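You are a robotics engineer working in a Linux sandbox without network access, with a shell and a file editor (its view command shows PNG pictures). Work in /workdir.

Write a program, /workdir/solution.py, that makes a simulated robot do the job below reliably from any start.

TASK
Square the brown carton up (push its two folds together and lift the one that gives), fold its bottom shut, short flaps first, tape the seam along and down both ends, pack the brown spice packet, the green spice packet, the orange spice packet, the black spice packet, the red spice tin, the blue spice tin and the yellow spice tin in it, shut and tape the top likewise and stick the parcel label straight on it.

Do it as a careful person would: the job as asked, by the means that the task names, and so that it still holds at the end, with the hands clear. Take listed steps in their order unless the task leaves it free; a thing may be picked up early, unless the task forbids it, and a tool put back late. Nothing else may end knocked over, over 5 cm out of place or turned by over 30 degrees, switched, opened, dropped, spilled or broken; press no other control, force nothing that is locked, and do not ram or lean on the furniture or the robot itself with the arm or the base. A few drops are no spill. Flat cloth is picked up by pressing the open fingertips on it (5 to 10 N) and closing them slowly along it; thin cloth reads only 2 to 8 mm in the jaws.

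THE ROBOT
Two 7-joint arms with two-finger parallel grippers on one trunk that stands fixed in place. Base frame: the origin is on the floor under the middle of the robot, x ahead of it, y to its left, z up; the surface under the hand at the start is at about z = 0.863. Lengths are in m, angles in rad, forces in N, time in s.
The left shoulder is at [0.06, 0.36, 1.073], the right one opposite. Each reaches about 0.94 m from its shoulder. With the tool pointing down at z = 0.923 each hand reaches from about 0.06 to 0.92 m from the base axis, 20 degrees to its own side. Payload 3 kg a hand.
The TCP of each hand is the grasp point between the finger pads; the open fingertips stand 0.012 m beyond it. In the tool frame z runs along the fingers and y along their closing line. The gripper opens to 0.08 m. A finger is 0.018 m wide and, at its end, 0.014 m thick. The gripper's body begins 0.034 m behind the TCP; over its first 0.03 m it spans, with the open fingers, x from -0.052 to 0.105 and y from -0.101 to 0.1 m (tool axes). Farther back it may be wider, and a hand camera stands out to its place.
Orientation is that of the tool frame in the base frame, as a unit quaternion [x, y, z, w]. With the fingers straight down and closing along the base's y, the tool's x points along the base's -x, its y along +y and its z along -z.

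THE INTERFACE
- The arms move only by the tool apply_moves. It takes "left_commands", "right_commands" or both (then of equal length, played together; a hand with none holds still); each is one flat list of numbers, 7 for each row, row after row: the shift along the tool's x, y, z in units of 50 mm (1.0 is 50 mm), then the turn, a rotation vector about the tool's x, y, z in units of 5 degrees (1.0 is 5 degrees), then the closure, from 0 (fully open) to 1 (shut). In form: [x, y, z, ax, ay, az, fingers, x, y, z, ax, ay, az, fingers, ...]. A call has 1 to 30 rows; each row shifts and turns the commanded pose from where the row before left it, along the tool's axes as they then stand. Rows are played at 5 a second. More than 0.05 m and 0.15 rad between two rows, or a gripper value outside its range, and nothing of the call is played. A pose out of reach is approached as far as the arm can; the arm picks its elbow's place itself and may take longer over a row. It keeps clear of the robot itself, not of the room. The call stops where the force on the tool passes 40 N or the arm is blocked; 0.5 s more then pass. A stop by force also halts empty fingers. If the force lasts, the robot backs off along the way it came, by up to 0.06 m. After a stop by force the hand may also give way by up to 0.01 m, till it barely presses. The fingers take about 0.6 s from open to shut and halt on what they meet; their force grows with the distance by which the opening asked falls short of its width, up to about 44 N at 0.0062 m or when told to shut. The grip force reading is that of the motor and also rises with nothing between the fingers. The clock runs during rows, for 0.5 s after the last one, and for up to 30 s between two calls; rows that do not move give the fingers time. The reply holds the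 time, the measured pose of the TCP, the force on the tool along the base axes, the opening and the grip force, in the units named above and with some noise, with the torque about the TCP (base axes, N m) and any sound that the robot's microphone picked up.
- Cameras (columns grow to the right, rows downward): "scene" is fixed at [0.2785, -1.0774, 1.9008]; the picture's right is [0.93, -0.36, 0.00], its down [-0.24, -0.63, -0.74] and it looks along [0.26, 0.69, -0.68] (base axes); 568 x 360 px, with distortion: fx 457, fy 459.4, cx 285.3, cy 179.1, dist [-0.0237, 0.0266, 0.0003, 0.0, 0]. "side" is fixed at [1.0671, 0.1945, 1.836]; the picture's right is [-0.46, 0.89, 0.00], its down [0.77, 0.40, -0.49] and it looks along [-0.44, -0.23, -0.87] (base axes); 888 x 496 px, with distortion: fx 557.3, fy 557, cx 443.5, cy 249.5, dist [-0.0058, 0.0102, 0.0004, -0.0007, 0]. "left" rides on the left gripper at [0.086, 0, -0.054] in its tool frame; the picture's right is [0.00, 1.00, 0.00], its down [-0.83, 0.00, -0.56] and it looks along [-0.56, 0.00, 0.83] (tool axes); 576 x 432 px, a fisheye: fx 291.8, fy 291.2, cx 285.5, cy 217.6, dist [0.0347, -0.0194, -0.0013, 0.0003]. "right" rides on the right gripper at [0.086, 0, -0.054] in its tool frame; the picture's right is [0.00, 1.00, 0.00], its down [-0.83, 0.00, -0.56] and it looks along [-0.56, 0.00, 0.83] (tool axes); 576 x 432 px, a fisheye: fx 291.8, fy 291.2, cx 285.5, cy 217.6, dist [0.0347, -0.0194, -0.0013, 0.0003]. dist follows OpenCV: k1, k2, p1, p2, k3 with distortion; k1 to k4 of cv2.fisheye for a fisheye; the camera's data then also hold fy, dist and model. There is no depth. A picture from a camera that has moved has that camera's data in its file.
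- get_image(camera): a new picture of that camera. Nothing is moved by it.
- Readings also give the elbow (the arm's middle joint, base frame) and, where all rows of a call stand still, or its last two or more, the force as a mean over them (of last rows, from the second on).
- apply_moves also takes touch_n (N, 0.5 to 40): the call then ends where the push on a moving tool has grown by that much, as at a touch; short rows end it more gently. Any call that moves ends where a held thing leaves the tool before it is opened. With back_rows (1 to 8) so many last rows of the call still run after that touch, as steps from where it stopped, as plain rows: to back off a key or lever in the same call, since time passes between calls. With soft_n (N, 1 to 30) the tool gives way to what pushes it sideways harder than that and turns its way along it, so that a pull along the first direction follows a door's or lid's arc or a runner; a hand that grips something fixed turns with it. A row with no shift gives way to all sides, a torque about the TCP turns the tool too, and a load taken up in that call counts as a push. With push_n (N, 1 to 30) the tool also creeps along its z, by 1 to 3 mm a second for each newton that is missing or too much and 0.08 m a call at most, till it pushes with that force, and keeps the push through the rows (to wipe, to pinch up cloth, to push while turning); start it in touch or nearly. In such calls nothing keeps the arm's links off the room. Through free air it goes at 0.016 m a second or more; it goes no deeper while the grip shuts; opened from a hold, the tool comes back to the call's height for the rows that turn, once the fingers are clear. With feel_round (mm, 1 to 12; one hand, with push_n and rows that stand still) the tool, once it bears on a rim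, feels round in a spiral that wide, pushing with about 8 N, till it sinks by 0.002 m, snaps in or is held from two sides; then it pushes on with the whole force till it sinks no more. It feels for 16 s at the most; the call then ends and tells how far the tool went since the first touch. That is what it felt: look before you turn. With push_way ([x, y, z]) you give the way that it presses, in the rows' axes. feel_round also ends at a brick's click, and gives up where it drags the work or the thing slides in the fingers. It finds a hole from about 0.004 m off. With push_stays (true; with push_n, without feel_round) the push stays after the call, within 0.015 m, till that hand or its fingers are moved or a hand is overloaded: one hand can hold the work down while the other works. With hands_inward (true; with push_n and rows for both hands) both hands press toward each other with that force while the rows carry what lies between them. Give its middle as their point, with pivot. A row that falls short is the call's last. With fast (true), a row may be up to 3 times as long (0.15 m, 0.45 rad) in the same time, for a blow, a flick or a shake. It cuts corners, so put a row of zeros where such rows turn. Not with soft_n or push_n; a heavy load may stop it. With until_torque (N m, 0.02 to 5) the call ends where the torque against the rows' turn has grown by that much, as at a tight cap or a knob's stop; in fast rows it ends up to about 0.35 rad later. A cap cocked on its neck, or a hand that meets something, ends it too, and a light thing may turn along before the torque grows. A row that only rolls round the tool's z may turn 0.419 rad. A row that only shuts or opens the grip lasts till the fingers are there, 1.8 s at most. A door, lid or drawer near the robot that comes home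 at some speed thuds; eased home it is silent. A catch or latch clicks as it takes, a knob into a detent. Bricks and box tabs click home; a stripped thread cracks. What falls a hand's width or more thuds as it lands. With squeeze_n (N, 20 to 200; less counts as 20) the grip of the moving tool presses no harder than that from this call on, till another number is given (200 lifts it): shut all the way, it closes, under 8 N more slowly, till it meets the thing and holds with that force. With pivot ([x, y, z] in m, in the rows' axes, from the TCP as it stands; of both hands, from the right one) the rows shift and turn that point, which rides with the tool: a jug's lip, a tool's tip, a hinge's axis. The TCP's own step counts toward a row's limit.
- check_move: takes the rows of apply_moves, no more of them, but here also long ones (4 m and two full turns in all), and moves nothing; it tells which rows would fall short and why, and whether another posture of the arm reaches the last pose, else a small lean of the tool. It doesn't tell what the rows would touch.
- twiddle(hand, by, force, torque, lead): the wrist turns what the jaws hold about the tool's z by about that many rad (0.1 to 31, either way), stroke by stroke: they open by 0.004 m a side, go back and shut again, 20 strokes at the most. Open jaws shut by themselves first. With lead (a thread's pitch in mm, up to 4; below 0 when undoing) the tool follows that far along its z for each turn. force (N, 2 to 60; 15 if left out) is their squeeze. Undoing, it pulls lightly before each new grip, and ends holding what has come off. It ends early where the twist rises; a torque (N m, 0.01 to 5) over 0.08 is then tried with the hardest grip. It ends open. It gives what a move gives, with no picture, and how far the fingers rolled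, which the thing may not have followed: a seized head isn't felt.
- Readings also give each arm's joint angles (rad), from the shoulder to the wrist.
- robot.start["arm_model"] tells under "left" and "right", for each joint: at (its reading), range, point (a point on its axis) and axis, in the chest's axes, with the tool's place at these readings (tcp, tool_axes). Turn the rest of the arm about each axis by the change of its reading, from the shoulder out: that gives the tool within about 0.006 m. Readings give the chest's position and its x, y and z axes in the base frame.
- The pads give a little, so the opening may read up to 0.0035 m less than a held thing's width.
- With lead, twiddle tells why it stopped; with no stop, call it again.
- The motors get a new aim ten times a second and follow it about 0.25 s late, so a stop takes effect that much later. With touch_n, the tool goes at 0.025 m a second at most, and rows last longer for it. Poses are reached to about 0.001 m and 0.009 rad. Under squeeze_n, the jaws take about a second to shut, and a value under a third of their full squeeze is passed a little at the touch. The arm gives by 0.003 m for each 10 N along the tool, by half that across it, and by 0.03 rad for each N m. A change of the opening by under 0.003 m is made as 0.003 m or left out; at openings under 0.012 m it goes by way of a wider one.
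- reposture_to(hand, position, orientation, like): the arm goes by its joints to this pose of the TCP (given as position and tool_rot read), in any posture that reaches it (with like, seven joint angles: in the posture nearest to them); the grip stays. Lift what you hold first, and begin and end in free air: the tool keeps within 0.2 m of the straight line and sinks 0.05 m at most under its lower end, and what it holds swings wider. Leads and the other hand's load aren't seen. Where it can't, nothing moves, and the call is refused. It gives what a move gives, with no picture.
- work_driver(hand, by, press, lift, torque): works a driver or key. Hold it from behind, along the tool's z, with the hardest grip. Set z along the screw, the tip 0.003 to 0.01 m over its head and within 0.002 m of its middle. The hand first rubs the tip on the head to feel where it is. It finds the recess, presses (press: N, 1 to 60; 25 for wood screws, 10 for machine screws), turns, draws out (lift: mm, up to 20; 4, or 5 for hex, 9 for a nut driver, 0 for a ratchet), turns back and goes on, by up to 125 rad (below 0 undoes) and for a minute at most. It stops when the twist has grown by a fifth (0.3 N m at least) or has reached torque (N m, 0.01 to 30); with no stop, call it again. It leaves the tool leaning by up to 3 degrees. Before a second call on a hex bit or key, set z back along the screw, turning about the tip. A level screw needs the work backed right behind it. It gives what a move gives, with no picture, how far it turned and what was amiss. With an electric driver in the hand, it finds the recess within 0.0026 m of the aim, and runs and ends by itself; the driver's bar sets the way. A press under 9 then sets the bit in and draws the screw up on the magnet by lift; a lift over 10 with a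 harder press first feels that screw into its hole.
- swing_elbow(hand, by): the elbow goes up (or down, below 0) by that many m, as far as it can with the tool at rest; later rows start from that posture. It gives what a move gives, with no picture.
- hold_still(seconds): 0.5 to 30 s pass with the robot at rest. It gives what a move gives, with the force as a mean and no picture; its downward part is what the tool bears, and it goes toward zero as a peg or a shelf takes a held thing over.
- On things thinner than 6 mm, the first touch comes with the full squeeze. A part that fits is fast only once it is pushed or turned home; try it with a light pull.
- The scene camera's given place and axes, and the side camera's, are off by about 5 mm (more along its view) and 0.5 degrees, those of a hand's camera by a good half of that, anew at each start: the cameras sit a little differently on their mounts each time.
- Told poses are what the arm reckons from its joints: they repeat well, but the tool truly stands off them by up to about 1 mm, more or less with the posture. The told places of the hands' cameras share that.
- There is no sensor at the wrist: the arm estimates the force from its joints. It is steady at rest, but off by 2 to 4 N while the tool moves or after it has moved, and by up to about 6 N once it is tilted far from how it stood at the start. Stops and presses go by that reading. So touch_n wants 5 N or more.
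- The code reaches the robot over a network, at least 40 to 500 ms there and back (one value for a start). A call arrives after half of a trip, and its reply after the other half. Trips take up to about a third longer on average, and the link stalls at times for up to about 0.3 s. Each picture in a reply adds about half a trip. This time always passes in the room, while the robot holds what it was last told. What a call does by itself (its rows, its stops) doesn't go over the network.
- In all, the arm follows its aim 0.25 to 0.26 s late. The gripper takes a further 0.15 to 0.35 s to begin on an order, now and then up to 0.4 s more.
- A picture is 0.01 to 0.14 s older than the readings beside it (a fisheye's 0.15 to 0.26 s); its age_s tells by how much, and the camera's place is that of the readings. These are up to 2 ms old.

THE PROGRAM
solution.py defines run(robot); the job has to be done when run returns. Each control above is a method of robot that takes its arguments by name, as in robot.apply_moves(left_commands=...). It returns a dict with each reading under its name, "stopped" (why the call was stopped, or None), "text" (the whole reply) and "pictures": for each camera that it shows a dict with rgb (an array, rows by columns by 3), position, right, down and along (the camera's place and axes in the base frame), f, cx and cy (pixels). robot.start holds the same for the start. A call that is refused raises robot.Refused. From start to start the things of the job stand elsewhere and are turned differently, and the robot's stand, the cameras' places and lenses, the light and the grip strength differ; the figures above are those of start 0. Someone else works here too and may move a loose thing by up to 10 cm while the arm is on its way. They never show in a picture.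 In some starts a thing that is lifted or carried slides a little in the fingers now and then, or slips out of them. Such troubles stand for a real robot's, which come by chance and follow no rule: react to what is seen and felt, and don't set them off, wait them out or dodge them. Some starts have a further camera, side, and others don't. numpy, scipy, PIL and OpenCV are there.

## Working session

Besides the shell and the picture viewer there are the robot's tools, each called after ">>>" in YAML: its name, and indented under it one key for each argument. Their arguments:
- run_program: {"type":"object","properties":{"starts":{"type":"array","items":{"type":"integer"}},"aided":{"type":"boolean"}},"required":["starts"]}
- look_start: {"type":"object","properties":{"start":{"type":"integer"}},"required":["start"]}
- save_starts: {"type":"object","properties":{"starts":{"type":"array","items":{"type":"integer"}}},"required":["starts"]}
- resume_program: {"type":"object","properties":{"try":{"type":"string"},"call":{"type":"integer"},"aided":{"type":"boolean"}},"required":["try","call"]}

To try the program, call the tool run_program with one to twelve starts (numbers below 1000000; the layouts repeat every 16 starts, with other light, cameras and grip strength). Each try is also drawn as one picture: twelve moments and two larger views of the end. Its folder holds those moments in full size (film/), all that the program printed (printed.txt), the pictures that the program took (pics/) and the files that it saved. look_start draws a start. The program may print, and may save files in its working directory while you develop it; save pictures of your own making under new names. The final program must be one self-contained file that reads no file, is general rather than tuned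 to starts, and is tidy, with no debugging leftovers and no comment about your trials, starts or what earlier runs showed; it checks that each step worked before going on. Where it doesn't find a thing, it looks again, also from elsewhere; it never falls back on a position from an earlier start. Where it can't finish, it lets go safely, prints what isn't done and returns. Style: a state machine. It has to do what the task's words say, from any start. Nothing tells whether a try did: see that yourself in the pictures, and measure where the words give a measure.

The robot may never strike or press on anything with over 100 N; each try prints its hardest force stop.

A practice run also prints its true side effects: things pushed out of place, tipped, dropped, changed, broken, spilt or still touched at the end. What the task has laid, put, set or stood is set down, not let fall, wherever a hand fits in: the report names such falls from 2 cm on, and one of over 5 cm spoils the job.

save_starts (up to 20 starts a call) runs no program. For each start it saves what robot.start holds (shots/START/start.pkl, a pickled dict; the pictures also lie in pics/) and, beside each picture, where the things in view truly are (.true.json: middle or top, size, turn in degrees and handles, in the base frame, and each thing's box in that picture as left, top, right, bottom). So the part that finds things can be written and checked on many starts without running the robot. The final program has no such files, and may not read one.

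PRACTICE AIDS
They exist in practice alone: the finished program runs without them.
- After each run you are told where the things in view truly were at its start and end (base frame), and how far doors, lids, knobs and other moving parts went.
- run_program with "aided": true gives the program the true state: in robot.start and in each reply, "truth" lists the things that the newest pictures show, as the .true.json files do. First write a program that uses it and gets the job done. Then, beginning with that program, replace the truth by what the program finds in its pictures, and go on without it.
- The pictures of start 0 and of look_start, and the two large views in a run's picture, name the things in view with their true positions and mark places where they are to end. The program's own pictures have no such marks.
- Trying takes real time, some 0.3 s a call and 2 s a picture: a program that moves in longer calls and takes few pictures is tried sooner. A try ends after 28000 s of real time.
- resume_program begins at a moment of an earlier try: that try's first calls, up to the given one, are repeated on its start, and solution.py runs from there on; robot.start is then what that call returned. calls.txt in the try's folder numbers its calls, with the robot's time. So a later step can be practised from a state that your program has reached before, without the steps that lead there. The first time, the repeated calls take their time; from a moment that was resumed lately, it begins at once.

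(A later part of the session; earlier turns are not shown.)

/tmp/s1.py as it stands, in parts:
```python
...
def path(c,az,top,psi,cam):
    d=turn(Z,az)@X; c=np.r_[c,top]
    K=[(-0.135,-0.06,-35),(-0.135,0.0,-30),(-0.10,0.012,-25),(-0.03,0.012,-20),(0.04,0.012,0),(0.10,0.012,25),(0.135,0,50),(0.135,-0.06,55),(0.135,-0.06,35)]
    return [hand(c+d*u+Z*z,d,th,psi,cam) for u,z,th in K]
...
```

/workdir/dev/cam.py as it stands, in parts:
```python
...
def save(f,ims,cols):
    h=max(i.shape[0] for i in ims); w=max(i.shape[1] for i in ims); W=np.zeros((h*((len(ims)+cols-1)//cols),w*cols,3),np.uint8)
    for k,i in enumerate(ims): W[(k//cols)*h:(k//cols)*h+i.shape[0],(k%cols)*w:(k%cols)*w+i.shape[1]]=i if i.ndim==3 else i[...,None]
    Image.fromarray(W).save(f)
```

```bash
cd /workdir
cat > dev/sheet.py <<'EOF'
"sheet.py RUN cols width name... -> v/m.png"
import sys,glob,os
from PIL import Image, ImageDraw
d=glob.glob('/workdir/runs/%s*'%sys.argv[1])[0]; cols,w=int(sys.argv[2]),int(sys.argv[3])
files=[glob.glob('%s/pics/%s*.png'%(d,n))[0] if not os.path.exists(n) else n for n in sys.argv[4:]]
ims=[Image.open(f).convert('RGB') for f in files]; h=int(w*0.75)
S=Image.new('RGB',(w*cols,h*((len(ims)+cols-1)//cols)))
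for i,(f,im) in enumerate(zip(files,ims)):
    im=im.resize((w,int(w*im.height/im.width))); ImageDraw.Draw(im).text((4,4),os.path.basename(f),fill=(255,0,0)); S.paste(im,(i%cols*w,i//cols*h))
S.save('/workdir/v/m.png')
EOF
ls runs/107_start87/pics | grep png | sed 's/.png//; s/_left/L/; s/_right/R/' | tail -n +45 | tr '\n' ' '; echo; ls runs/107_start88/pics | grep png | sed 's/.png//; s/_left/L/; s/_right/R/' | head -40 | tr '\n' ' '
```

```text
217L 220L 223L 226R 249R 252L 255L 258R 281R 286L 289L 292R 307R 311L 315L 318R 332L 335L 343L 344R 346L 347R 349L 350R 352L 355L 357L 362R 370L 371R 373L 374R 377L 378R 380L 382L 385L 396L 399L 402R 423R 427L 430L 433R 440L 441R 443L 444R 447L 448R 450L 452L 454L 464L 467L 476L 477R 479L 480R 482L 483R 485L 487L 490L 495R 504L 505R 507L 508R 510L 512L 514L 515R 517L 520L 522L 524L 527L 538L 539R 542L 543R 545L 547L 549L 550R 552L 554L 557L 559L 561L 562R 564L 565R 571L 572R 574L 575R 577L 579L 581L 582R 584L 587L 590L 592L 594L 595R 597L 598R 604L 605R 607L 608R 610L 612L 614L 615R 617L 619L 621L 624L 626L 627R 629L 630R 636L 637R 639L 640R 642L 644L 646L 647R 649L 651L 653L 655L 657L 658R 661L 662R 668L 669R 672L 673R 675L 677L 679L 680R 682L 684L 686L 688L 690L 691R 693L 694R 
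000L 000R 000_scene 000_side 002L 003R 006L 007R 009L 010R 014L 017L 029L 031L 034L 036L 039L 040R 042L 043R 051L 053L 056L 058L 061L 062R 064L 065R 073L 075L 078L 080L 083L 084R 086L 087R 094L 097L 099L 102L 
```

```bash
cd /workdir; ls; ls runs | tail -20; wc -l dev/*.py solution.py
```

```text
__pycache__
dev
dev_bak_097
final_v1.py
final_v2.py
pics
runs
shots
solution.py
start0
v
104_start74
104_start75
104_start76
104_start77
104_start78
104_start79
105_start73
106_start73
107_start80
107_start81
107_start82
107_start83
107_start84
107_start85
107_start86
107_start87
107_start88
107_start89
107_start90
107_start91
   223 dev/a_motion.py
   280 dev/b_sight.py
    43 dev/base0.py
   322 dev/c_room.py
    38 dev/cam.py
   940 dev/d_job.py
    21 dev/data.py
     5 dev/ed.py
    11 dev/gaps.py
    33 dev/gunplan.py
    53 dev/kin.py
    22 dev/lay.py
     3 dev/lib.py
    63 dev/mock.py
     2 dev/mockhook.py
    15 dev/mont.py
    34 dev/ov.py
    44 dev/plan.py
     8 dev/res.py
    10 dev/sheet.py
    12 dev/sum.py
    18 dev/tr.py
   116 dev/z_dev.py
  1765 solution.py
  4081 total
```

```bash
cd /workdir; cat dev/d_job.py
```

```text
# ---------------------------------------------------------------- poses of the hands at the carton

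# The height of the upper long creases: bottom up on the open top flaps, and upright on the shut bottom.
CREASE = {"bottom": 0.187, "top": 0.103}


class Box:
    """The standing carton. Its seam runs along d, toward the left hand's end; s points to the left hand's side."""

    def __init__(self, pose, height):
        self.pose, self.height = np.array(pose, float), height
        self.d = turn(Z, pose[2]) @ X
        self.s = np.cross(self.d, Z)

    def at(self, along, across, up):
        """A point measured from the middle of the opening."""
        return placed((along, -across, self.height + up), self.pose)

    def stands_at(self, goal, slack=1.5):
        return math.dist(self.pose[:2], goal[:2]) < 0.01 * slack and abs(self.pose[2] - goal[2]) < 3 * slack

    def pinch(self, k, up):
        """Fingers astride the upper edge of a short flap. Each hand keeps to its own side, so that the arms don't meet."""
        return self.at(k * HALF_L, k * 0.02, FLAP - 0.004 + up), tool(-Z * cosd(10) - k * self.s * sind(10), k * self.s)

    def short_flap(self, k, inside, up):
        """Open hand at one end, with its inner fingertip that far inside the wall and over the crease."""
        tilt = 0 if k > 0 else np.interp(up, [0.05, 0.1], [0, 14])
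        R = tool(-Z * cosd(tilt) + k * self.d * sind(tilt), k * self.s)
        inward = R[:, 1] * np.sign(R[:, 1] @ (-k * self.d))
        return self.at(k * (HALF_L - inside), 0, up - 0.0035) - 0.047 * inward - 0.012 * R[:, 2], R, 0.08

    def long_flap(self, k, inside, up, along=0.0):
        """Open hand at one side, with both fingertips that far inside the wall and over the crease."""
        R = tool(-Z * cosd(30) - k * self.s * sind(30), k * self.s)
        return self.at(along, k * (HALF_W - inside), up) - R @ [-0.009, 0, 0.012], R, 0.08

    def corner(self, k, end, gap, up):
        """Open fingers astride an upright edge, that far from its two walls."""
        outward = unit(end * self.d + k * self.s)
        return self.at(end * 0.1215, k * HALF_W, up + 0.012) + (1.414 * gap - 0.031) * outward, tool(-Z, outward), 0.08

    def astride(self, up, opening):
        """One fingertip on each long flap, near the left hand's end of the seam."""
        R = tool(-Z * cosd(20) - self.d * sind(20), self.d)
        return self.at(0.075, 0, up) - R @ [0.009, 0, 0.012], R, opening

    def roller(self, along, up, lean, across=0.0):
        """The hand that has the gun's roller there, with the handle leading by `lean`."""
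        ex, ey = -Z * cosd(lean) - self.d * sind(lean), -self.d * cosd(lean) + Z * sind(lean)
        G = np.column_stack([ex, ey, np.cross(ex, ey)])
        return self.at(along, across, up) + G @ (GUN_GRIP - ROLLER), G @ GUN_TOOL

    def gun_aside(self, along, height):
        """The hand on the right of the carton, that high over the table, with the gun on its edge and level."""
        return self.at(along, -0.27, height - self.height), self.roller(0, 0, 90)[1]

    def ends(self):
        """Places from which each hand's camera sees one end wall and the top."""
        return {h: (self.at(0.225 * k, 0.2 * k, 0.15), self.pose[2] + 35 + 90 * k, 45) for h, k in SIDE.items()}

    def tape_seen(self, near, far):
        """Every 2 cm up one end, along the seam and down the other: how much stronger or glossier the colour is there than beside it."""
        def gain(view, along, up):
            across = np.array([[self.at(along, s, up) for s in row]
                               for row in ((-0.012, -0.004, 0.004, 0.012), (-0.05, -0.04, 0.04, 0.05))])
            on, beside = view.sample(view.saturation + np.log(view.value + 0.02) / 2, across).mean(1)
            return np.nan_to_num(on - beside)
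        return ([gain(far, -0.1235, up) for up in (-0.03, -0.012)] + [gain(near, 0.1235, up) for up in (-0.012, -0.03)]
                + [max(gain(view, along, 0.003) for view in (far, near)) for along in np.linspace(-0.11, 0.11, 12)])

    def flank(self, k, gap, height, roll, tilt):
        """Open fingertips against a long wall, at that height over the table."""
        R = tool(-k * self.s, turn(self.s, roll) @ -Z) @ turn(Y, tilt)
        return self.at(0, k * (0.089 + gap + 0.009 * abs(sind(tilt))), height - self.height) - 0.012 * R[:, 2], R, 0.08

    def inside(self, lane, along, height):
        """The hand within the carton, in one of the two lanes that its camera leaves it. Leaning gets it farther along."""
        tilt = np.interp(along, [-0.022, -0.016, 0.016, 0.028], [-4, 0, 0, 15])
        return self.at(along, lane * 0.027, height - self.height), tool(-Z * cosd(tilt) + self.d * sind(tilt), -lane * self.s)


def camera_pose(eye, yaw, pitch):
    """The hand's pose for a camera at `eye` whose clear view is centred that far from straight down."""
    R = down(yaw, pitch - 20)
    return eye - R @ [0.086, 0, -0.054], R


def above(hand, p, R, height):
    """The pose at that height over the table that is nearest to this one."""
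    return reachable(hand, np.array([*p[:2], TABLE + height]), R), R


def eased(R):
    """These axes with 25 degrees of lean at most: a hand in line with its forearm would spin the wrist as it travels."""
    lean = math.degrees(math.acos(min(-R[2, 2], 1)))
    return turn(np.cross(R[:, 2], -Z), lean - 25) @ R if lean > 25 else R


def pinching(tip, way, pitch):
    """A hand whose fingertips meet there, one over the other, pointing along `way` and down."""
    R = tool(way * cosd(pitch) - Z * sind(pitch), np.cross(way, Z))
    return tip - 0.012 * R[:, 2], R


# ---------------------------------------------------------------- the job

TASK = ("square the carton up", "fold the bottom shut", "tape the bottom", *(f"pack the {name} item" for name in ITEMS),
        "fold the top shut", "tape the top", "stick the label on straight", "see that the tape gun is in its place")
MOST_ATTEMPTS, MOST_VISITS = 8, 30
# Places of the cameras, each as (eye, yaw, pitch).
LOOKOUTS = [
    {"left": ((0.40, 0.24, 1.33), 0, 3), "right": ((0.40, -0.28, 1.33), 0, 3)},
    {"left": ((0.62, 0.20, 1.29), 0, 22), "right": ((0.58, -0.40, 1.29), 0, 16)},
    {"left": ((0.55, 0.36, 1.29), -100, 11), "right": ((0.55, -0.42, 1.29), 100, 11)},
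    {"left": ((0.72, 0.42, 1.25), -60, 12), "right": ((0.50, -0.58, 1.27), 20, 20)},
]
BESIDE = {"left": ((0.53, 0.31, 1.33), -90, 42), "right": ((0.53, -0.31, 1.33), 90, 42)}
# The agreement from which a shape counts as seen.
SEEN = 0.14
# The tape gun is heavy, so it travels low, by way of this place over the bare table.
GATE = np.array([0.5, -0.32, TABLE + 0.11])
# The places in each lane in turn: the end that an item goes to, and how far from the middle its inner side is pushed.
SLOTS = {1: [(-1, 0.07), (1, 0.073), (1, 0.029)], -1: [(-1, 0.066), (1, 0.066)]}


class Job:
    """The state machine. Each state is a method that returns the next state's name, or raises Trouble."""

    def __init__(self, robot):
        self.robot, self.arms, self.room = robot, Arms(robot), Room()
        self.state, self.side, self.attempt = "survey", "bottom", 0
        self.done, self.packed, self.lifted = set(), set(), set()
        self.mounts, self.views = dict.fromkeys(HANDS, np.zeros(6)), []
        self.path = self.tube = self.box = self.gun_home = self.put_back = None
        self.slots = {lane: list(slots) for lane, slots in SLOTS.items()}

    def run(self):
        visits = collections.Counter()
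        while self.state != "done":
            step = self.state, self.side, len(self.packed)
            visits[step] += 1
            if self.attempt >= MOST_ATTEMPTS or visits[step] > MOST_VISITS:
                break
            try:
                self.state, self.attempt = getattr(self, self.state)(), 0
            except (Trouble, self.robot.Refused) as trouble:
                print(f"{self.state}: {trouble}")
                self.attempt += 1
                self.let_go()
        if left_over := [step for step in TASK if step not in self.done]:
            print("Not done: " + "; ".join(left_over) + ".")

    def let_go(self):
        """Sets down what the hands hold, and draws them clear."""
        arms = self.arms

        def back_off(hand):
            p, R = arms.aim[hand]
            back = p - 0.04 * R[:, 2]
            arms.move(**{hand: [(None, None, min(arms.opening(hand) + 0.015, 0.08))] * 3 + [(back,)]}, speed=0.06)

        def rise(hand):
            p, R = arms.aim[hand]
            arms.move(**{hand: [above(hand, p, R, max(p[2] - TABLE, 0.28))]})

        def untangle(hand):
            p = arms.aim[hand][0]
            if arms.at_joint_end(hand):
                arms.reposture(hand, *above(hand, p, down(easy_yaw(hand, p)), 0.35))

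        def attempt(action, *hands):
            arms.aim = {h: arms.pose(h) for h in HANDS}
            with contextlib.suppress(Trouble, self.robot.Refused):
                action(*hands)

        for action in (self.put_back, self.put_back, arms.lower):
            if arms.loaded:
                attempt(action)
        arms.loaded = ()
        for action, hand in itertools.product((back_off, rise, untangle), HANDS):
            attempt(action, hand)

    def both(self, path, **options):
        return self.arms.move(**{h: path(k) for h, k in SIDE.items()}, **options)

    # ------------------------------------------------------------ looking

    def view(self, hand):
        picture = self.robot.get_image(camera=hand)["pictures"][hand]
        return View(picture, hand, self.arms.opening(hand), self.mounts[hand])

    def look(self, places):
        self.arms.travel(**{h: [(*camera_pose(*place), 0.08)] for h, place in places.items()})
        views = [self.view(h) for h in places]
        for h in places:
            self.arms.unwind(h)
        return views

    def find(self, views, names, least=SEEN):
        """Notes where these things are, and returns those that the views don't show.

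        Of two items that fit one place, the likelier has it."""
        room, missing = self.room, list(names)
        for view in views:
            view.screen = room.at.get("open")

        def best_fit(name):
            forms = [name, *FALLEN.get(name, ())] if name in self.lifted else [name]
            return max(((*search(views, SHAPES[form], YAWS[name], room.region(name, missing)), form) for form in forms),
                       key=lambda fit: fit[1])

        for group in ([name for name in names if name not in ITEMS], [name for name in names if name in ITEMS]):
            for name, (pose, score, form) in sorted({name: best_fit(name) for name in group}.items(), key=lambda fit: -fit[1][1]):
                if any(math.dist(pose[:2], room.at[other][:2]) < 0.03 for other in room.items() if other not in missing):
                    pose, score, form = best_fit(name)
                if score > least * (1 if name in ITEMS else 1.3):
                    room.at[name], room.form[name] = pose, form
                    missing.remove(name)
        return missing

    def find_again(self, hand, names):
        """Looks for these things with one hand's camera, and at last with the other's too."""
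        self.views = views = []
        for places in [{hand: places[hand]} for places in LOOKOUTS] + LOOKOUTS[:2]:
            views += self.look(places)
            if len(views) > 1 and not (names := self.find(views, names)):
                return
        raise Trouble("can't find: " + ", ".join(names))

    def confirm(self, hand, name, within, least=1.7 * SEEN):
        """Measures a thing anew from where the hand is."""
        pose, score = refine([self.view(hand)], SHAPES[self.room.form[name]], self.room.at[name])
        if score < least or math.dist(pose[:2], self.room.at[name][:2]) > within:
            raise Trouble(f"not where it was: {name}")
        return pose

    def find_carton(self, shapes, near, first=BESIDE):
        """The pose of the carton and the key of the shape that fits it best."""
        self.views = views = []
        for places in (first, LOOKOUTS[0]):
            views += self.look(places)
            fits = [(*refine(views, shape, np.array(near, float), 0.03), key) for key, shape in shapes.items()]
            if max(fit[1] for fit in fits) < 2 * SEEN:
                where = np.linalg.norm(AREA[..., :2] - near[:2], axis=-1) < 0.2
                fits += [(*search(views, shape, near[2] + np.arange(-81, 91, 9), where), key) for key, shape in shapes.items()]
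            pose, score, key = max(fits, key=lambda fit: fit[1])
            if score > 1.5 * SEEN:
                return pose, key
        raise Trouble("can't find the carton")

    def find_box(self, *angles, first=BESIDE):
        """Measures the standing carton anew, and returns the one of these angles that its long flaps are nearest to."""
        height = CREASE[self.side]
        pose, angle = self.find_carton({angle: standing(height, angle) for angle in angles}, np.array([*self.box.pose, 0]), first)
        self.box, self.room.at["open"] = Box(pose[:3], height), pose[:3]
        return angle

    def survey(self):
        """Measures the cameras' mounts, the table and all things on it."""
        room, views = self.room, []
        for places in LOOKOUTS:
            views += self.look(places)
            if len(views) < 6:
                continue
            self.mounts = find_mounts(views)
            room.corner = table_corner(views)
            missing = self.find(views, ("flat", *FIXED, *ITEMS))
            if not missing:
                room.at["flat"], self.gun_home = slotted_end(views, room.at["flat"]), room.at["gun"]
                return "clear"
        raise Trouble("can't find: " + ", ".join(missing))

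    # ------------------------------------------------------------ handling items

    def pick(self, name, for_packing):
        """Takes an item up with the left hand, and returns the grasp."""
        arms, room = self.arms, self.room
        p, R, opening = room.grasp(name, room.at[name], for_packing)
        if arms.aim["left"][0][2] < TABLE + 0.28:
            arms.move(left=[above("left", *arms.aim["left"], 0.3)])
        arms.unwind("left")
        arms.travel(left=[(*above("left", p - 0.1 * R[:, 2], R, 0.25), opening), (p - 0.08 * R[:, 2],)])
        arms.raise_elbow("left")
        pose = self.confirm("left", name, 0.025)
        twist = turn(Z, 0 if name in TINS else wrap(pose[2] - room.at[name][2], 0, 180))
        p, R = twist @ (p - [*room.at[name][:2], 0]) + [*pose[:2], 0], twist @ R
        room.at[name] = np.array([*pose[:2], room.at[name][2] + heading(twist @ X)])
        arms.aim["left"] = arms.pose("left")
        arms.move(left=[(p - 0.07 * R[:, 2], R), (p - 0.04 * R[:, 2],)])
        if arms.move(left=[(p,)], touch_n=8):
            raise Trouble(f"the hand met something on its way to the {name} item")
        if not self.attempt:  # In the hand's shadow an item may not show at all.
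< truncated lines 296-678 >
...e"]  # In a weak grip the gun yields, so it is pressed on deeper.
        for n, wall in enumerate(np.interp(grip, [22, 34], [-0.12, -0.126]) + np.array([0, 0.004, 0.008])):
            dabs = [(along, up, -5) for up in np.linspace(-0.058, -0.006, 6) for along in (-0.128, wall, wall)]
            roll([(-0.15, 0.005, -5)] * (n > 0) + [(-0.15, -0.06, -5), *dabs, (-0.127, 0.008, -5)], speed=0.05)
            if "rip" in arms.heard:
                break
        up = 0.018
        roll([(-0.127, 0.008, -5), (-0.127, up, 0)] + [(-0.113, up, 22)] * 4)
        free, push = arms.force("right")[2], 0
        while push < 6.5:
            up -= min(8 - push, 6) * 0.00022
            if up < 0.003:
                raise Trouble("the roller does not bear on the carton")
            roll([(-0.113, up, 22)] * 3)
            push = arms.force("right")[2] - free
        roll([(-0.113, up, 22), (-0.045, up, 22)], speed=0.05)
        arms.move(left=[box.astride(0.02, 0.04), *(box.long_flap(1, 0.04, *key) for key in ((0.035, 0.07), (0.02, 0.03), (0.006, 0.03)))],
                  speed=0.1)
        arms.raise_elbow("left")
        arms.press_down("left", 18)
        roll([(-0.045, up, 22), (-0.045, up - 0.002, 40), (-0.045, up - 0.006, 56)])
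        roll([(-0.045, up - 0.006, 56), (0.112, up - 0.006, 56)], speed=0.05)
        roll([(0.112, up - 0.006, 56), (0.122, up - 0.002, 56), (0.13, 0.014, 56), (0.142, 0.01, 56), (0.143, -0.008, 56)], speed=0.04)
        arms.heard, wall = "", np.interp(grip, [21, 28, 34], [0.123, 0.127, 0.1285])
        roll([(0.143, -0.008, 56), (wall, -0.006, 56), (wall, -0.006, 56), (wall, -0.06, 56)], speed=0.04)
        for deeper in wall - np.array([0.005, 0.009]):
            if "rip" not in arms.heard:
                dabs = [(along, up, 56) for up in np.linspace(-0.006, -0.06, 6) for along in (0.135, deeper, deeper)]
                roll([(wall, -0.06, 56), (0.143, -0.06, 56), (0.143, -0.008, 56), *dabs, (wall, -0.06, 56)], speed=0.05)
        roll([(wall, -0.06, 56), (0.15, -0.06, 56), (0.16, 0.06, 56)], speed=0.1)
        arms.move(left=[box.long_flap(1, 0.04, 0.03, 0.03), box.long_flap(1, -0.08, 0.11, 0.03)])
        arms.travel(right=[box.roller(0.15, 0.08, 70), box.gun_aside(0.08, 0.22 + box.height / 3), box.gun_aside(0.06, 0.165)])

    def return_gun(self):
        arms, (p, R) = self.arms, self.gun_grasp()
        arms.check_grip("right", 0.015)
        start = arms.aim["right"][0]
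        if start[1] > -0.2:
            arms.move(right=[(start + 0.08 * Z,)], speed=0.08)
            arms.unwind("right")
            arms.travel(right=[self.box.gun_aside(0.05, 0.35)])
        arms.travel(right=[(GATE, R), (p + 0.1 * Z,), (p + 0.06 * Z,)])
        arms.trim("right")
        arms.move(right=[(p + 0.001 * Z,)], touch_n=12)
        arms.loaded = ()
        arms.move(right=[(None, None, 0.04)] * 3 + [self.gun_grasp(0.012), (p + 0.1 * Z,), (p + 0.3 * Z,)])

    def flip(self):
        """Turns the carton over between the fingertips, which hold it only while they stand nearly square on its walls."""
        if self.attempt:
            self.find_box(90 if self.side == "bottom" else 0)
        if self.side == "top":
            return "place"
        arms, start = self.arms, self.box

        def holding(gap, height, roll, tilt):
            box = Box(start.pose - 0.015 * start.s * roll / 180, start.height)
            return {h: box.flank(k, gap, height, roll, tilt) for h, k in SIDE.items()}

        arms.travel(**{h: [step] for h, step in holding(0.07, 0.27, 0, 90).items()})
        arms.sweep(holding, [(0.07, 0.27, 0, 90), (0.05, 0.18, 0, 35), (0.015, 0.137, 0, 14)])
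        arms.trim(*HANDS)
        arms.sweep(holding, [(0.015, 0.137, 0, 14), (0.005, 0.127, 0, 14), (-0.004, 0.127, 0, 14)], speed=0.03)
        if (arms.force("left") - arms.force("right")) @ start.s < 8:
            raise Trouble("the hands do not bear on the carton")
        arms.loaded, self.put_back = HANDS, arms.lower
        arms.sweep(holding, [(-0.004, 0.127, 0, 14), (-0.004, 0.19, 0, 0)], speed=0.06, spin=0.4)
        arms.sweep(holding, [(-0.004, 0.19, 0, 0), (-0.004, 0.19, 180, 0)], spin=0.5)
        self.side = "top"
        arms.sweep(holding, [(-0.004, 0.19, 180, 0), (-0.004, 0.1, 180, -14), (-0.004, 0.078, 180, -14)], speed=0.06, spin=0.4)
        arms.sweep(holding, [(-0.004, 0.078, 180, -14), (-0.004, 0.063, 180, -14)], speed=0.02)
        arms.loaded = ()
        arms.sweep(holding, [(-0.004, 0.063, 180, -14), (0.008, 0.066, 180, -14), (0.03, 0.11, 180, -22),
                             (0.07, 0.2, 180, -30), (0.09, 0.28, 160, -70)], speed=0.1)
        self.find_box(0)
        return "place"

    # ------------------------------------------------------------ packing

    def pack(self):
        """Brings the next item into the middle of a lane: packets into the left one, tins into the right one.

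        It travels low and comes in over the left wall, so that it stays on the table if it slips."""
        if len(self.packed) == len(ITEMS):
            return "place"
        arms, room, name = self.arms, self.room, ITEMS[len(self.packed)]
        lane = -1 if name in TINS else 1
        stray = self.fallen_in(name, lane) if self.attempt and name in self.lifted else None
        if self.attempt:
            self.find_box(0)
        if stray is not None:
            along = np.clip((stray - self.box.pose)[:2] @ self.box.d[:2], -0.016, 0.016)
            return self.stow(name, lane, along, *self.regrip(lane, along))
        if self.attempt or not self.packed:
            self.find_again("left", ITEMS[len(self.packed):])
        in_place = self.box.stands_at(PACK_AT, 2.5)
        if not room.grasp(name, room.at[name], True, open=self.box.pose if in_place else PACK_AT):
            self.park(name)
            return "pack"
        if not in_place:
            return "place"
        self.pick(name, True)
        self.track_box()
        box, (p, R) = self.box, arms.aim["left"]
        gate = box.at(0, 0.22, p[2] - TABLE - box.height), box.inside(lane, 0, 0)[1]
        low_way = [(p, R), (p + max((gate[0] - p) @ box.s, 0) * box.s, R), gate]
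        arms.travel(left=[*(low_way if room.is_free(name, low_way) else [above("left", p, R, 0.25)]), above("left", *gate, 0.25)])
        for lane in (lane, -lane):
            along = -0.016 if lane > 0 and not self.slots[lane] else 0
            arms.travel(left=[self.box.inside(lane, along, 0.25)])
            height = self.reach_in(lane, along)
            arms.check_grip("left", 0.03)
            if height < 0.085:
                return self.stow(name, lane, along, height, height < 0.056)
            arms.move(left=[self.box.inside(lane, along, 0.25)])
        raise Trouble(f"there is no room in the carton for the {name} item")

    def track_box(self):
        """Measures the open carton anew with the right hand's camera, which watches it during the packing."""
        pose, score = refine([self.view("right")], standing(CREASE["top"], 0), self.box.pose, 0.025)
        if score < 1.5 * SEEN:
            raise Trouble("the carton is not where it was")
        self.box, self.room.at["open"] = Box(pose, CREASE["top"]), pose

    def fallen_in(self, name, lane):
        """The pose of an item that has gone from the table and shows in the carton."""
        box, [(colour, corners)] = self.box, SHAPES[name]
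        if not self.find(self.look(LOOKOUTS[0]) + self.look(LOOKOUTS[1]), [name], 1.5 * SEEN):
            return None
        views = [view for along in (0.07, -0.07) for view in self.look({"left": (box.at(along, 0.045, 0.23), box.pose[2] + 90, 0)})]
        for view in views:
            view.learn("not card", placed(lattice(-0.06, 0.06, -0.08, 0.08, 0.008, 0.008, 0.01), box.pose)[None])
        along, across = (AREA - box.at(0, 0, 0)) @ box.d, (AREA - box.at(0, 0, 0)) @ box.s
        inside = (abs(along) < 0.1) & (abs(across) < 0.07)
        empty = [end * along < inner - 0.025 for end, inner in SLOTS[lane] if (end, inner) not in self.slots[lane]]
        empty = np.all([inside, abs(along) < 0.04, lane * across > -0.01, *empty], axis=0)
        searches = [("not card", 0.006, empty), (colour, 0.006, inside), (colour, 0.045, inside)]
        pose, score = max((search(views, [(look, corners + layer * Z)], YAWS[name], where) for look, layer, where in searches),
                          key=lambda fit: fit[1])
        return pose if score > 1.3 * SEEN else None

    def reach_in(self, lane, along):
        """Lowers the left hand into the carton, and returns the height that it gets down to."""
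        self.arms.raise_elbow("left")
        self.arms.trim("left")
        self.arms.move(left=[self.box.inside(lane, along, 0.17)])
        self.arms.move(left=[self.box.inside(lane, along, 0.041)], touch_n=8)
        return self.arms.aim["left"][0][2] - TABLE

    def regrip(self, lane, along):
        """Lifts a loose item a little off the carton's floor. Returns the hand's height, and whether it has the item."""
        arms = self.arms
        arms.travel(left=[(*self.box.inside(lane, along, 0.25), 0.08)])
        if (height := self.reach_in(lane, along)) < 0.045:
            arms.shut("left", newtons=20)
        arms.move(left=[self.box.inside(lane, along, height + 0.007)], speed=0.03)
        return height + 0.007, 0.03 < arms.opening("left") < 0.055

    def stow(self, name, lane, along, height, on_floor, retries=2):
        """Sets the item down. One that is to go to an end must lie on the short flap there, or it catches on its edge."""
        arms, box = self.arms, self.box
        end, inner = self.slots[lane][0] if on_floor and self.slots[lane] else (0, 0)
        p, R = box.inside(lane, {1: 0.028, 0: along, -1: -0.022}[end], height)
        arms.move(left=[(p, R)], speed=0.04, spin=0.3)
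        arms.loaded = ()
        self.packed.add(name)
        self.done.add(f"pack the {name} item")
        self.room.at.pop(name, None)
        arms.move(left=[(None, None, min(arms.opening("left") + 0.011, 0.08))] * 4 + [(p - 0.03 * R[:, 2],)], speed=0.05)
        pushed = end and self.push(lane, end, inner)
        arms.move(left=[(*box.inside(lane, 0, height + 0.04), 0.04), box.inside(lane, 0, 0.25)], speed=0.1)
        if end:
            self.track_box()
            if pushed and end * (self.box.at(0, 0, 0) - box.at(0, 0, 0)) @ box.d < 0.016:
                self.slots[lane].pop(0)
            elif retries:
                return self.stow(name, lane, 0.01 * end, *self.regrip(lane, 0.01 * end), retries - 1)
        return "pack"

    def push(self, lane, end, inner):
        """Pushes an item to an end with the back of a finger, bit by bit in case the finger rides up on it."""
        arms, box, behind = self.arms, self.box, {1: -0.016, -1: 0.028}[end]
        arms.move(left=[(None, None, 0.0)] * 2 + [box.inside(lane, behind, 0.07)], speed=0.06, spin=0.4)
        if arms.move(left=[box.inside(lane, behind, 0.043)], touch_n=8):
            return False
        free = arms.force("left")[2]
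        for reach in np.arange(inner - 0.014, end * behind + 0.008, -0.008)[::-1]:
            along = min(reach, 0.016)
            arms.move(left=[(*box.inside(lane, end * along, 0.041), 2 * (reach - along))] * 2, speed=0.04, spin=0.4)
            if arms.force("left")[2] - free > 6:
                return False
        return True

    # ------------------------------------------------------------ the label

    def label(self):
        """Peels the label off by its overhanging end, and lays it lengthwise on the top, far end first."""
        arms, room = self.arms, self.room
        if self.attempt:
            self.find_box(90)
            self.find_again("right", ["feeder"])
        p, R = camera_pose(placed((-0.18, 0, 0.33), room.at["feeder"]), room.at["feeder"][2], 32)
        arms.travel(left=[camera_pose(*BESIDE["left"])], right=[(reachable("right", p, R), R, 0.08)])
        box, feeder = self.box, self.confirm("right", "feeder", 0.02)
        way = turn(Z, feeder[2]) @ X

        def peeling(ahead, up, pitch, opening):
            return *pinching(placed((ahead - 0.044, 0, 0.075 + up), feeder), way, pitch), opening

        arms.travel(right=[peeling(-0.02, 0.2, 55, 0.04), peeling(-0.02, 0.04, 55, 0.04)])
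        arms.trim("right")
        arms.move(right=[peeling(-0.02, 0, 52, 0.04), peeling(0, 0, 49, 0.04), (), ()], speed=0.04, spin=0.3)
        arms.move(right=[peeling(0, 0, 49, 0.02)] * 3 + [peeling(0.002, 0.01, 49, 0.02), peeling(0.006, 0.02, 49, 0.02)], speed=0.03)
        arms.shut("right")
        with contextlib.suppress(Slipped):  # The label is too thin for the jaws to tell.
            arms.move(right=[peeling(0.006, 0.12, 49, 0)], speed=0.04)
        arms.move(right=[peeling(0, 0.2, 49, 0)], speed=0.04)
        view = self.view("right")
        if np.nanmean(view.sample(view.likeness("dark"), placed(lattice(0, 0.05, -0.03, 0.03, 0.075, 0.075, 0.01), feeder)[None])) < 0.5:
            raise Trouble("the label has stayed on its feeder")
        far, way = box.at(-0.052, -0.04, 0.002), -box.d

        def laying(back, up, pitch):
            return {"right": pinching(far - back * way + up * Z, way, pitch)}

        arms.travel(right=[laying(0.059, 0.15, 45)["right"]], speed=0.15)
        arms.trim("right")
        arms.sweep(laying, [(0.059, 0.15, 45), (0.059, 0.083, 45), (0.078, 0.06, 45), (0.087, 0.042, 45),
                            (0.0915, 0.028, 48), (0.092, 0.024, 50)], speed=0.03)
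        arms.move(right=[(None, None, 0.014)] * 4)
        arms.sweep(laying, [(0.092, 0.024, 50), (0.12, 0.03, 50), (0.13, 0.08, 60)], speed=0.03)
        self.find_label()
        return "smooth"

    def find_label(self):
        self.find_box(90)
        pose, score = refine(self.views, SHAPES["label"], np.array([*self.box.at(0.005, -0.04, 0)[:2], self.box.pose[2]]), 0.02)
        if score < 2 * SEEN:
            raise Trouble("the label is not on the carton")
        return pose

    def smooth(self):
        """Presses the label down from end to end, and sees that it lies straight."""
        arms, box = self.arms, self.box
        arms.travel(right=[(box.at(-0.04, -0.04, 0.1), tool(-Z, box.d), 0.03)])
        for along in (-0.04, -0.01, 0.02, 0.05):
            arms.move(right=[(arms.aim["right"][0] + 0.012 * Z,), (box.at(along, -0.04, 0.028),)])
            if not arms.move(right=[(box.at(along, -0.04, 0.002),)], speed=0.012, touch_n=9):
                raise Trouble("the hand did not meet the carton")
        arms.move(right=[(arms.aim["right"][0] + 0.15 * Z,)])
        if abs(self.find_label()[2] - self.box.pose[2]) < 8:
            self.done.add("stick the label on straight")
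        return "tidy"

    def tidy(self):
        """Slides the tape gun back to its own place, if it had to be shifted."""
        self.bring_gun(self.gun_home)
        self.done.add("see that the tape gun is in its place")
        return "done"


def run(robot):
    Job(robot).run()
```

```bash
cd /workdir; sed -n 294,430p dev/d_job.py
```

```text
            raise Trouble(f"the hand met something on its way to the {name} item")
        if not self.attempt:  # In the hand's shadow an item may not show at all.
            self.confirm("left", name, 0.015, 0.7 * SEEN)
        arms.shut("left", newtons=20)
        arms.check_grip("left", 0.03)
        self.lifted.add(name)
        arms.loaded, self.put_back = ("left",), functools.partial(self.set_down, p, R, opening)
        arms.move(left=[(p - 0.08 * R[:, 2],)], speed=0.08)
        return p, R, opening

    def set_down(self, p, R, opening):
        """Carries the held item to that pose of the hand."""
        arms, (start, held) = self.arms, self.arms.aim["left"]
        arms.check_grip("left", 0.03)
        height, hover = 0.25 if "open" in self.room.at else np.interp(R[2, 2], [-0.9, -0.6], [0.105, 0.13]), p - 0.08 * R[:, 2]
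        way = [(start, held), (0.3 * start + 0.7 * hover, eased(held)), (hover, eased(R)), (hover, R)]
        arms.travel(left=[*(above("left", *pose, height) for pose in way), (hover,), (p - 0.03 * R[:, 2],)])
        arms.move(left=[(p + 0.001 * Z,)], touch_n=8)
        arms.loaded = ()
        arms.move(left=[(None, None, opening)] * 4 + [(hover,), above("left", hover, R, 0.25)])

    def park(self, name, path=None):
        """Sets an item out of the way, or first shifts whatever keeps the hand from it."""
        room = self.room
        name = room.first_to_shift(name)
        grasp = room.grasp(name, room.at[name], False)
        if grasp is None or room.parking(name, grasp, path) is None:
            if "open" in room.at and (aside := room.making_way(name)) is not None:
                self.carry(aside)
            else:
                self.drag("left", name, room.dragging(name))
            return self.find_again("left", [name])
        grasp = self.pick(name, False)
        pose, p, R = room.parking(name, grasp, path) or (room.at[name], *grasp[:2])
        self.set_down(p, R, grasp[2])
        room.at[name] = pose

    def drag(self, hand, name, plan):
        """Draws a thing under the fingertips to where it can be grasped."""
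        if plan is None:
            raise Trouble(f"there is no room to shift: {name}")
        arms, (p, R, shift) = self.arms, plan
        arms.travel(**{hand: [(*above(hand, p - 0.1 * R[:, 2], R, 0.3), 0.0), (p - 0.08 * R[:, 2],), (p - 0.02 * R[:, 2] + 0.008 * Z,)]})
        arms.trim(hand)
        if arms.move(**{hand: [(p + 0.008 * Z,), (p - 0.012 * Z,)]}, speed=0.015, touch_n=5):
            p = arms.aim[hand][0]
            arms.move(**{hand: [(), (), (p + shift,)]}, speed=0.045, push_n=7 if name in ITEMS else 12, push_way=(R.T @ -Z).tolist())
        arms.move(**{hand: [(arms.aim[hand][0] + 0.02 * Z - 0.04 * R[:, 2],)]})
        arms.move(**{hand: [above(hand, *arms.aim[hand], 0.3)]})

    # ------------------------------------------------------------ from the flat carton to the standing one

    def clear(self):
        """Shifts one item that is in the way of the work, or that could not be packed from where it lies."""
        room = self.room
        if self.attempt:
            self.find_again("left", ITEMS)
        self.path = room.slide_path()
        if self.path is None:
            raise Trouble("there is no room to square the carton")
        for name in ITEMS:
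            alone = {**dict.fromkeys(ITEMS), "flat": None, "open": PACK_AT}
            in_the_way = room.leeway(rim(name, room.at[name]), self.path) < (0.008 if len(self.path) > 1 else 0)
            if in_the_way or not room.grasp(name, room.at[name], True, **alone):
                self.park(name, self.path)
                return "clear"
        return "slide" if len(self.path) > 1 else "square"

    def find_flat(self):
        self.room.at["flat"] = self.find_carton({0: SHAPES["flat"]}, self.room.at["flat"])[0]
        return self.room.at["flat"]

    def slide(self):
        """Draws the flat carton along its path under two fingertips. Small circles on the way let it turn with them."""
        arms, start = self.arms, self.room.at["flat"]
        if math.dist(self.find_flat()[:2], start[:2]) > 0.008:
            return "clear"
        yaw = wrap(self.path[:, 2].mean() + 90, 70, 180) - self.path[:, 2].mean()
        poses = np.vstack([self.path[0], *(np.linspace(a, b, 2 + int(max(abs(b - a) / [0.007, 0.007, 1])))[1:]
                                           for a, b in zip(self.path, self.path[1:]))])
        circles = [min(0.007, 0.002 * i, 0.002 * (len(poses) - 1 - i)) * turn(Z, 72 * i) @ X for i in range(len(poses))]
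        steps = [(placed((0, 0, 0.0255), pose) + circle, down(pose[2] + yaw)) for pose, circle in zip(poses, circles)]
        arms.travel(right=[(steps[0][0] + 0.15 * Z, steps[0][1], 0.08), (steps[0][0] + 0.02 * Z,)])
        if not arms.move(right=[(steps[0][0] - 0.012 * Z,)], touch_n=6):
            raise Trouble("the hand did not meet the flat carton")
        level = (arms.aim["right"][0][2] - steps[0][0][2]) * Z
        arms.move(right=[()] * 3 + [(p + level, R) for p, R in steps[1:]] + [()] * 2, speed=0.1, push_n=10)
        arms.move(right=[(arms.aim["right"][0] + 0.15 * Z,)])
        self.room.at["flat"] = self.path[-1]
        self.find_flat()
        return "clear"

    def square(self):
        """Pushes the two folds together and lifts the one that gives, then bends the creases so that it stays open."""
        arms, flat = self.arms, self.find_flat()
        if not self.room.ready(flat):
            return "clear"
        e = turn(Z, flat[2]) @ X
        middle, across = placed((-0.0045, 0, 0), flat), np.cross(Z, e)

        def folds(angle, bite, up=0.0):
            """The hands at the folds for that angle of the walls. Late on, the left fold is lifted to leave its hand room."""
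            lift, lean, early = (np.interp(angle, (2, 47, 62, 80, 100, 128), values) for values in
                                 ((0, 0.003, 0.018, 0.05, 0.082, 0.118), (0, 0, 12, 21, 33, 52), (1, 1, 0.5, 0, 0, 0)))
            rock = math.degrees(math.asin(lift / 0.2395))
            left = (0.0375 - 0.2395 * cosd(rock) - 0.012 * cosd(lean) + bite) * e
            left[2] = max(lift + 0.0035 - 0.012 * sind(lean), 0.0135 + min(lift, 0.0015) + 0.009 * sind(lean))
            right = (0.0495 + 0.171 * cosd(angle - rock) - 0.0054 * early - bite) * e
            right[2] = 0.0015 + 0.171 * sind(angle - rock) + 0.008 * early
            return {"left": (middle + left + up * Z, turn(across, -lean) @ tool(-Z, -e), 0.05),
                    "right": (middle + right + up * Z, turn(across, -6 * early) @ tool(-Z, e), 0.05)}

        arms.travel(**{h: [folds(2, -0.012, up)[h] for up in (0.18, 0.05)] for h in HANDS})
        arms.trim(*HANDS)
        if arms.sweep(folds, [(2, -0.012, 0.05), (2, -0.012, 0)], touch_n=10):
            raise Trouble("a hand met something beside the carton")
        arms.sweep(folds, [(2, -0.012)] + [(2, 0.007)] * 4, speed=0.02)
        squeeze = (arms.force("right") - arms.force("left")) @ e / 2
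        if squeeze < 4:
            raise Trouble("the hands are not at the folds")
        bite = 0.007 + (min(25 + 3 * self.attempt, 31) - squeeze) / 2000
        arms.sweep(folds, [(2, 0.007), (2, bite), (2, bite), (5, bite)], speed=0.008)
        arms.sweep(folds, [(5, bite), (9, bite), (14, 0.85 * bite), (21, 0.6 * bite), (28, 0.35 * bite), (47, 0.001)], speed=0.025)
        arms.sweep(folds, [(47, 0.001), (62, 0), (80, 0), (100, 0), (128, 0)], speed=0.04)
        arms.wait(5)
        arms.sweep(folds, [(128, 0), (100, 0), (84, 0)], speed=0.04)
        (left, _), (right, _) = arms.aim["left"], arms.aim["right"]
        arms.move(right=[(right + 0.03 * e + 0.02 * Z,), (right + 0.03 * e + 0.1 * Z,)],
                  left=[(left - 0.015 * e,), (left - 0.05 * e + 0.02 * Z,)], speed=0.05)
        arms.move(left=[(left - 0.06 * e + 0.22 * Z,)])
        if self.find_tube([*(middle - 0.082 * e)[:2], flat[2]]) < 30:
            raise Trouble("the carton did not open")
        del self.room.at["flat"]
        self.done.add("square the carton up")
        return "stand"

    def find_tube(self, near):
```

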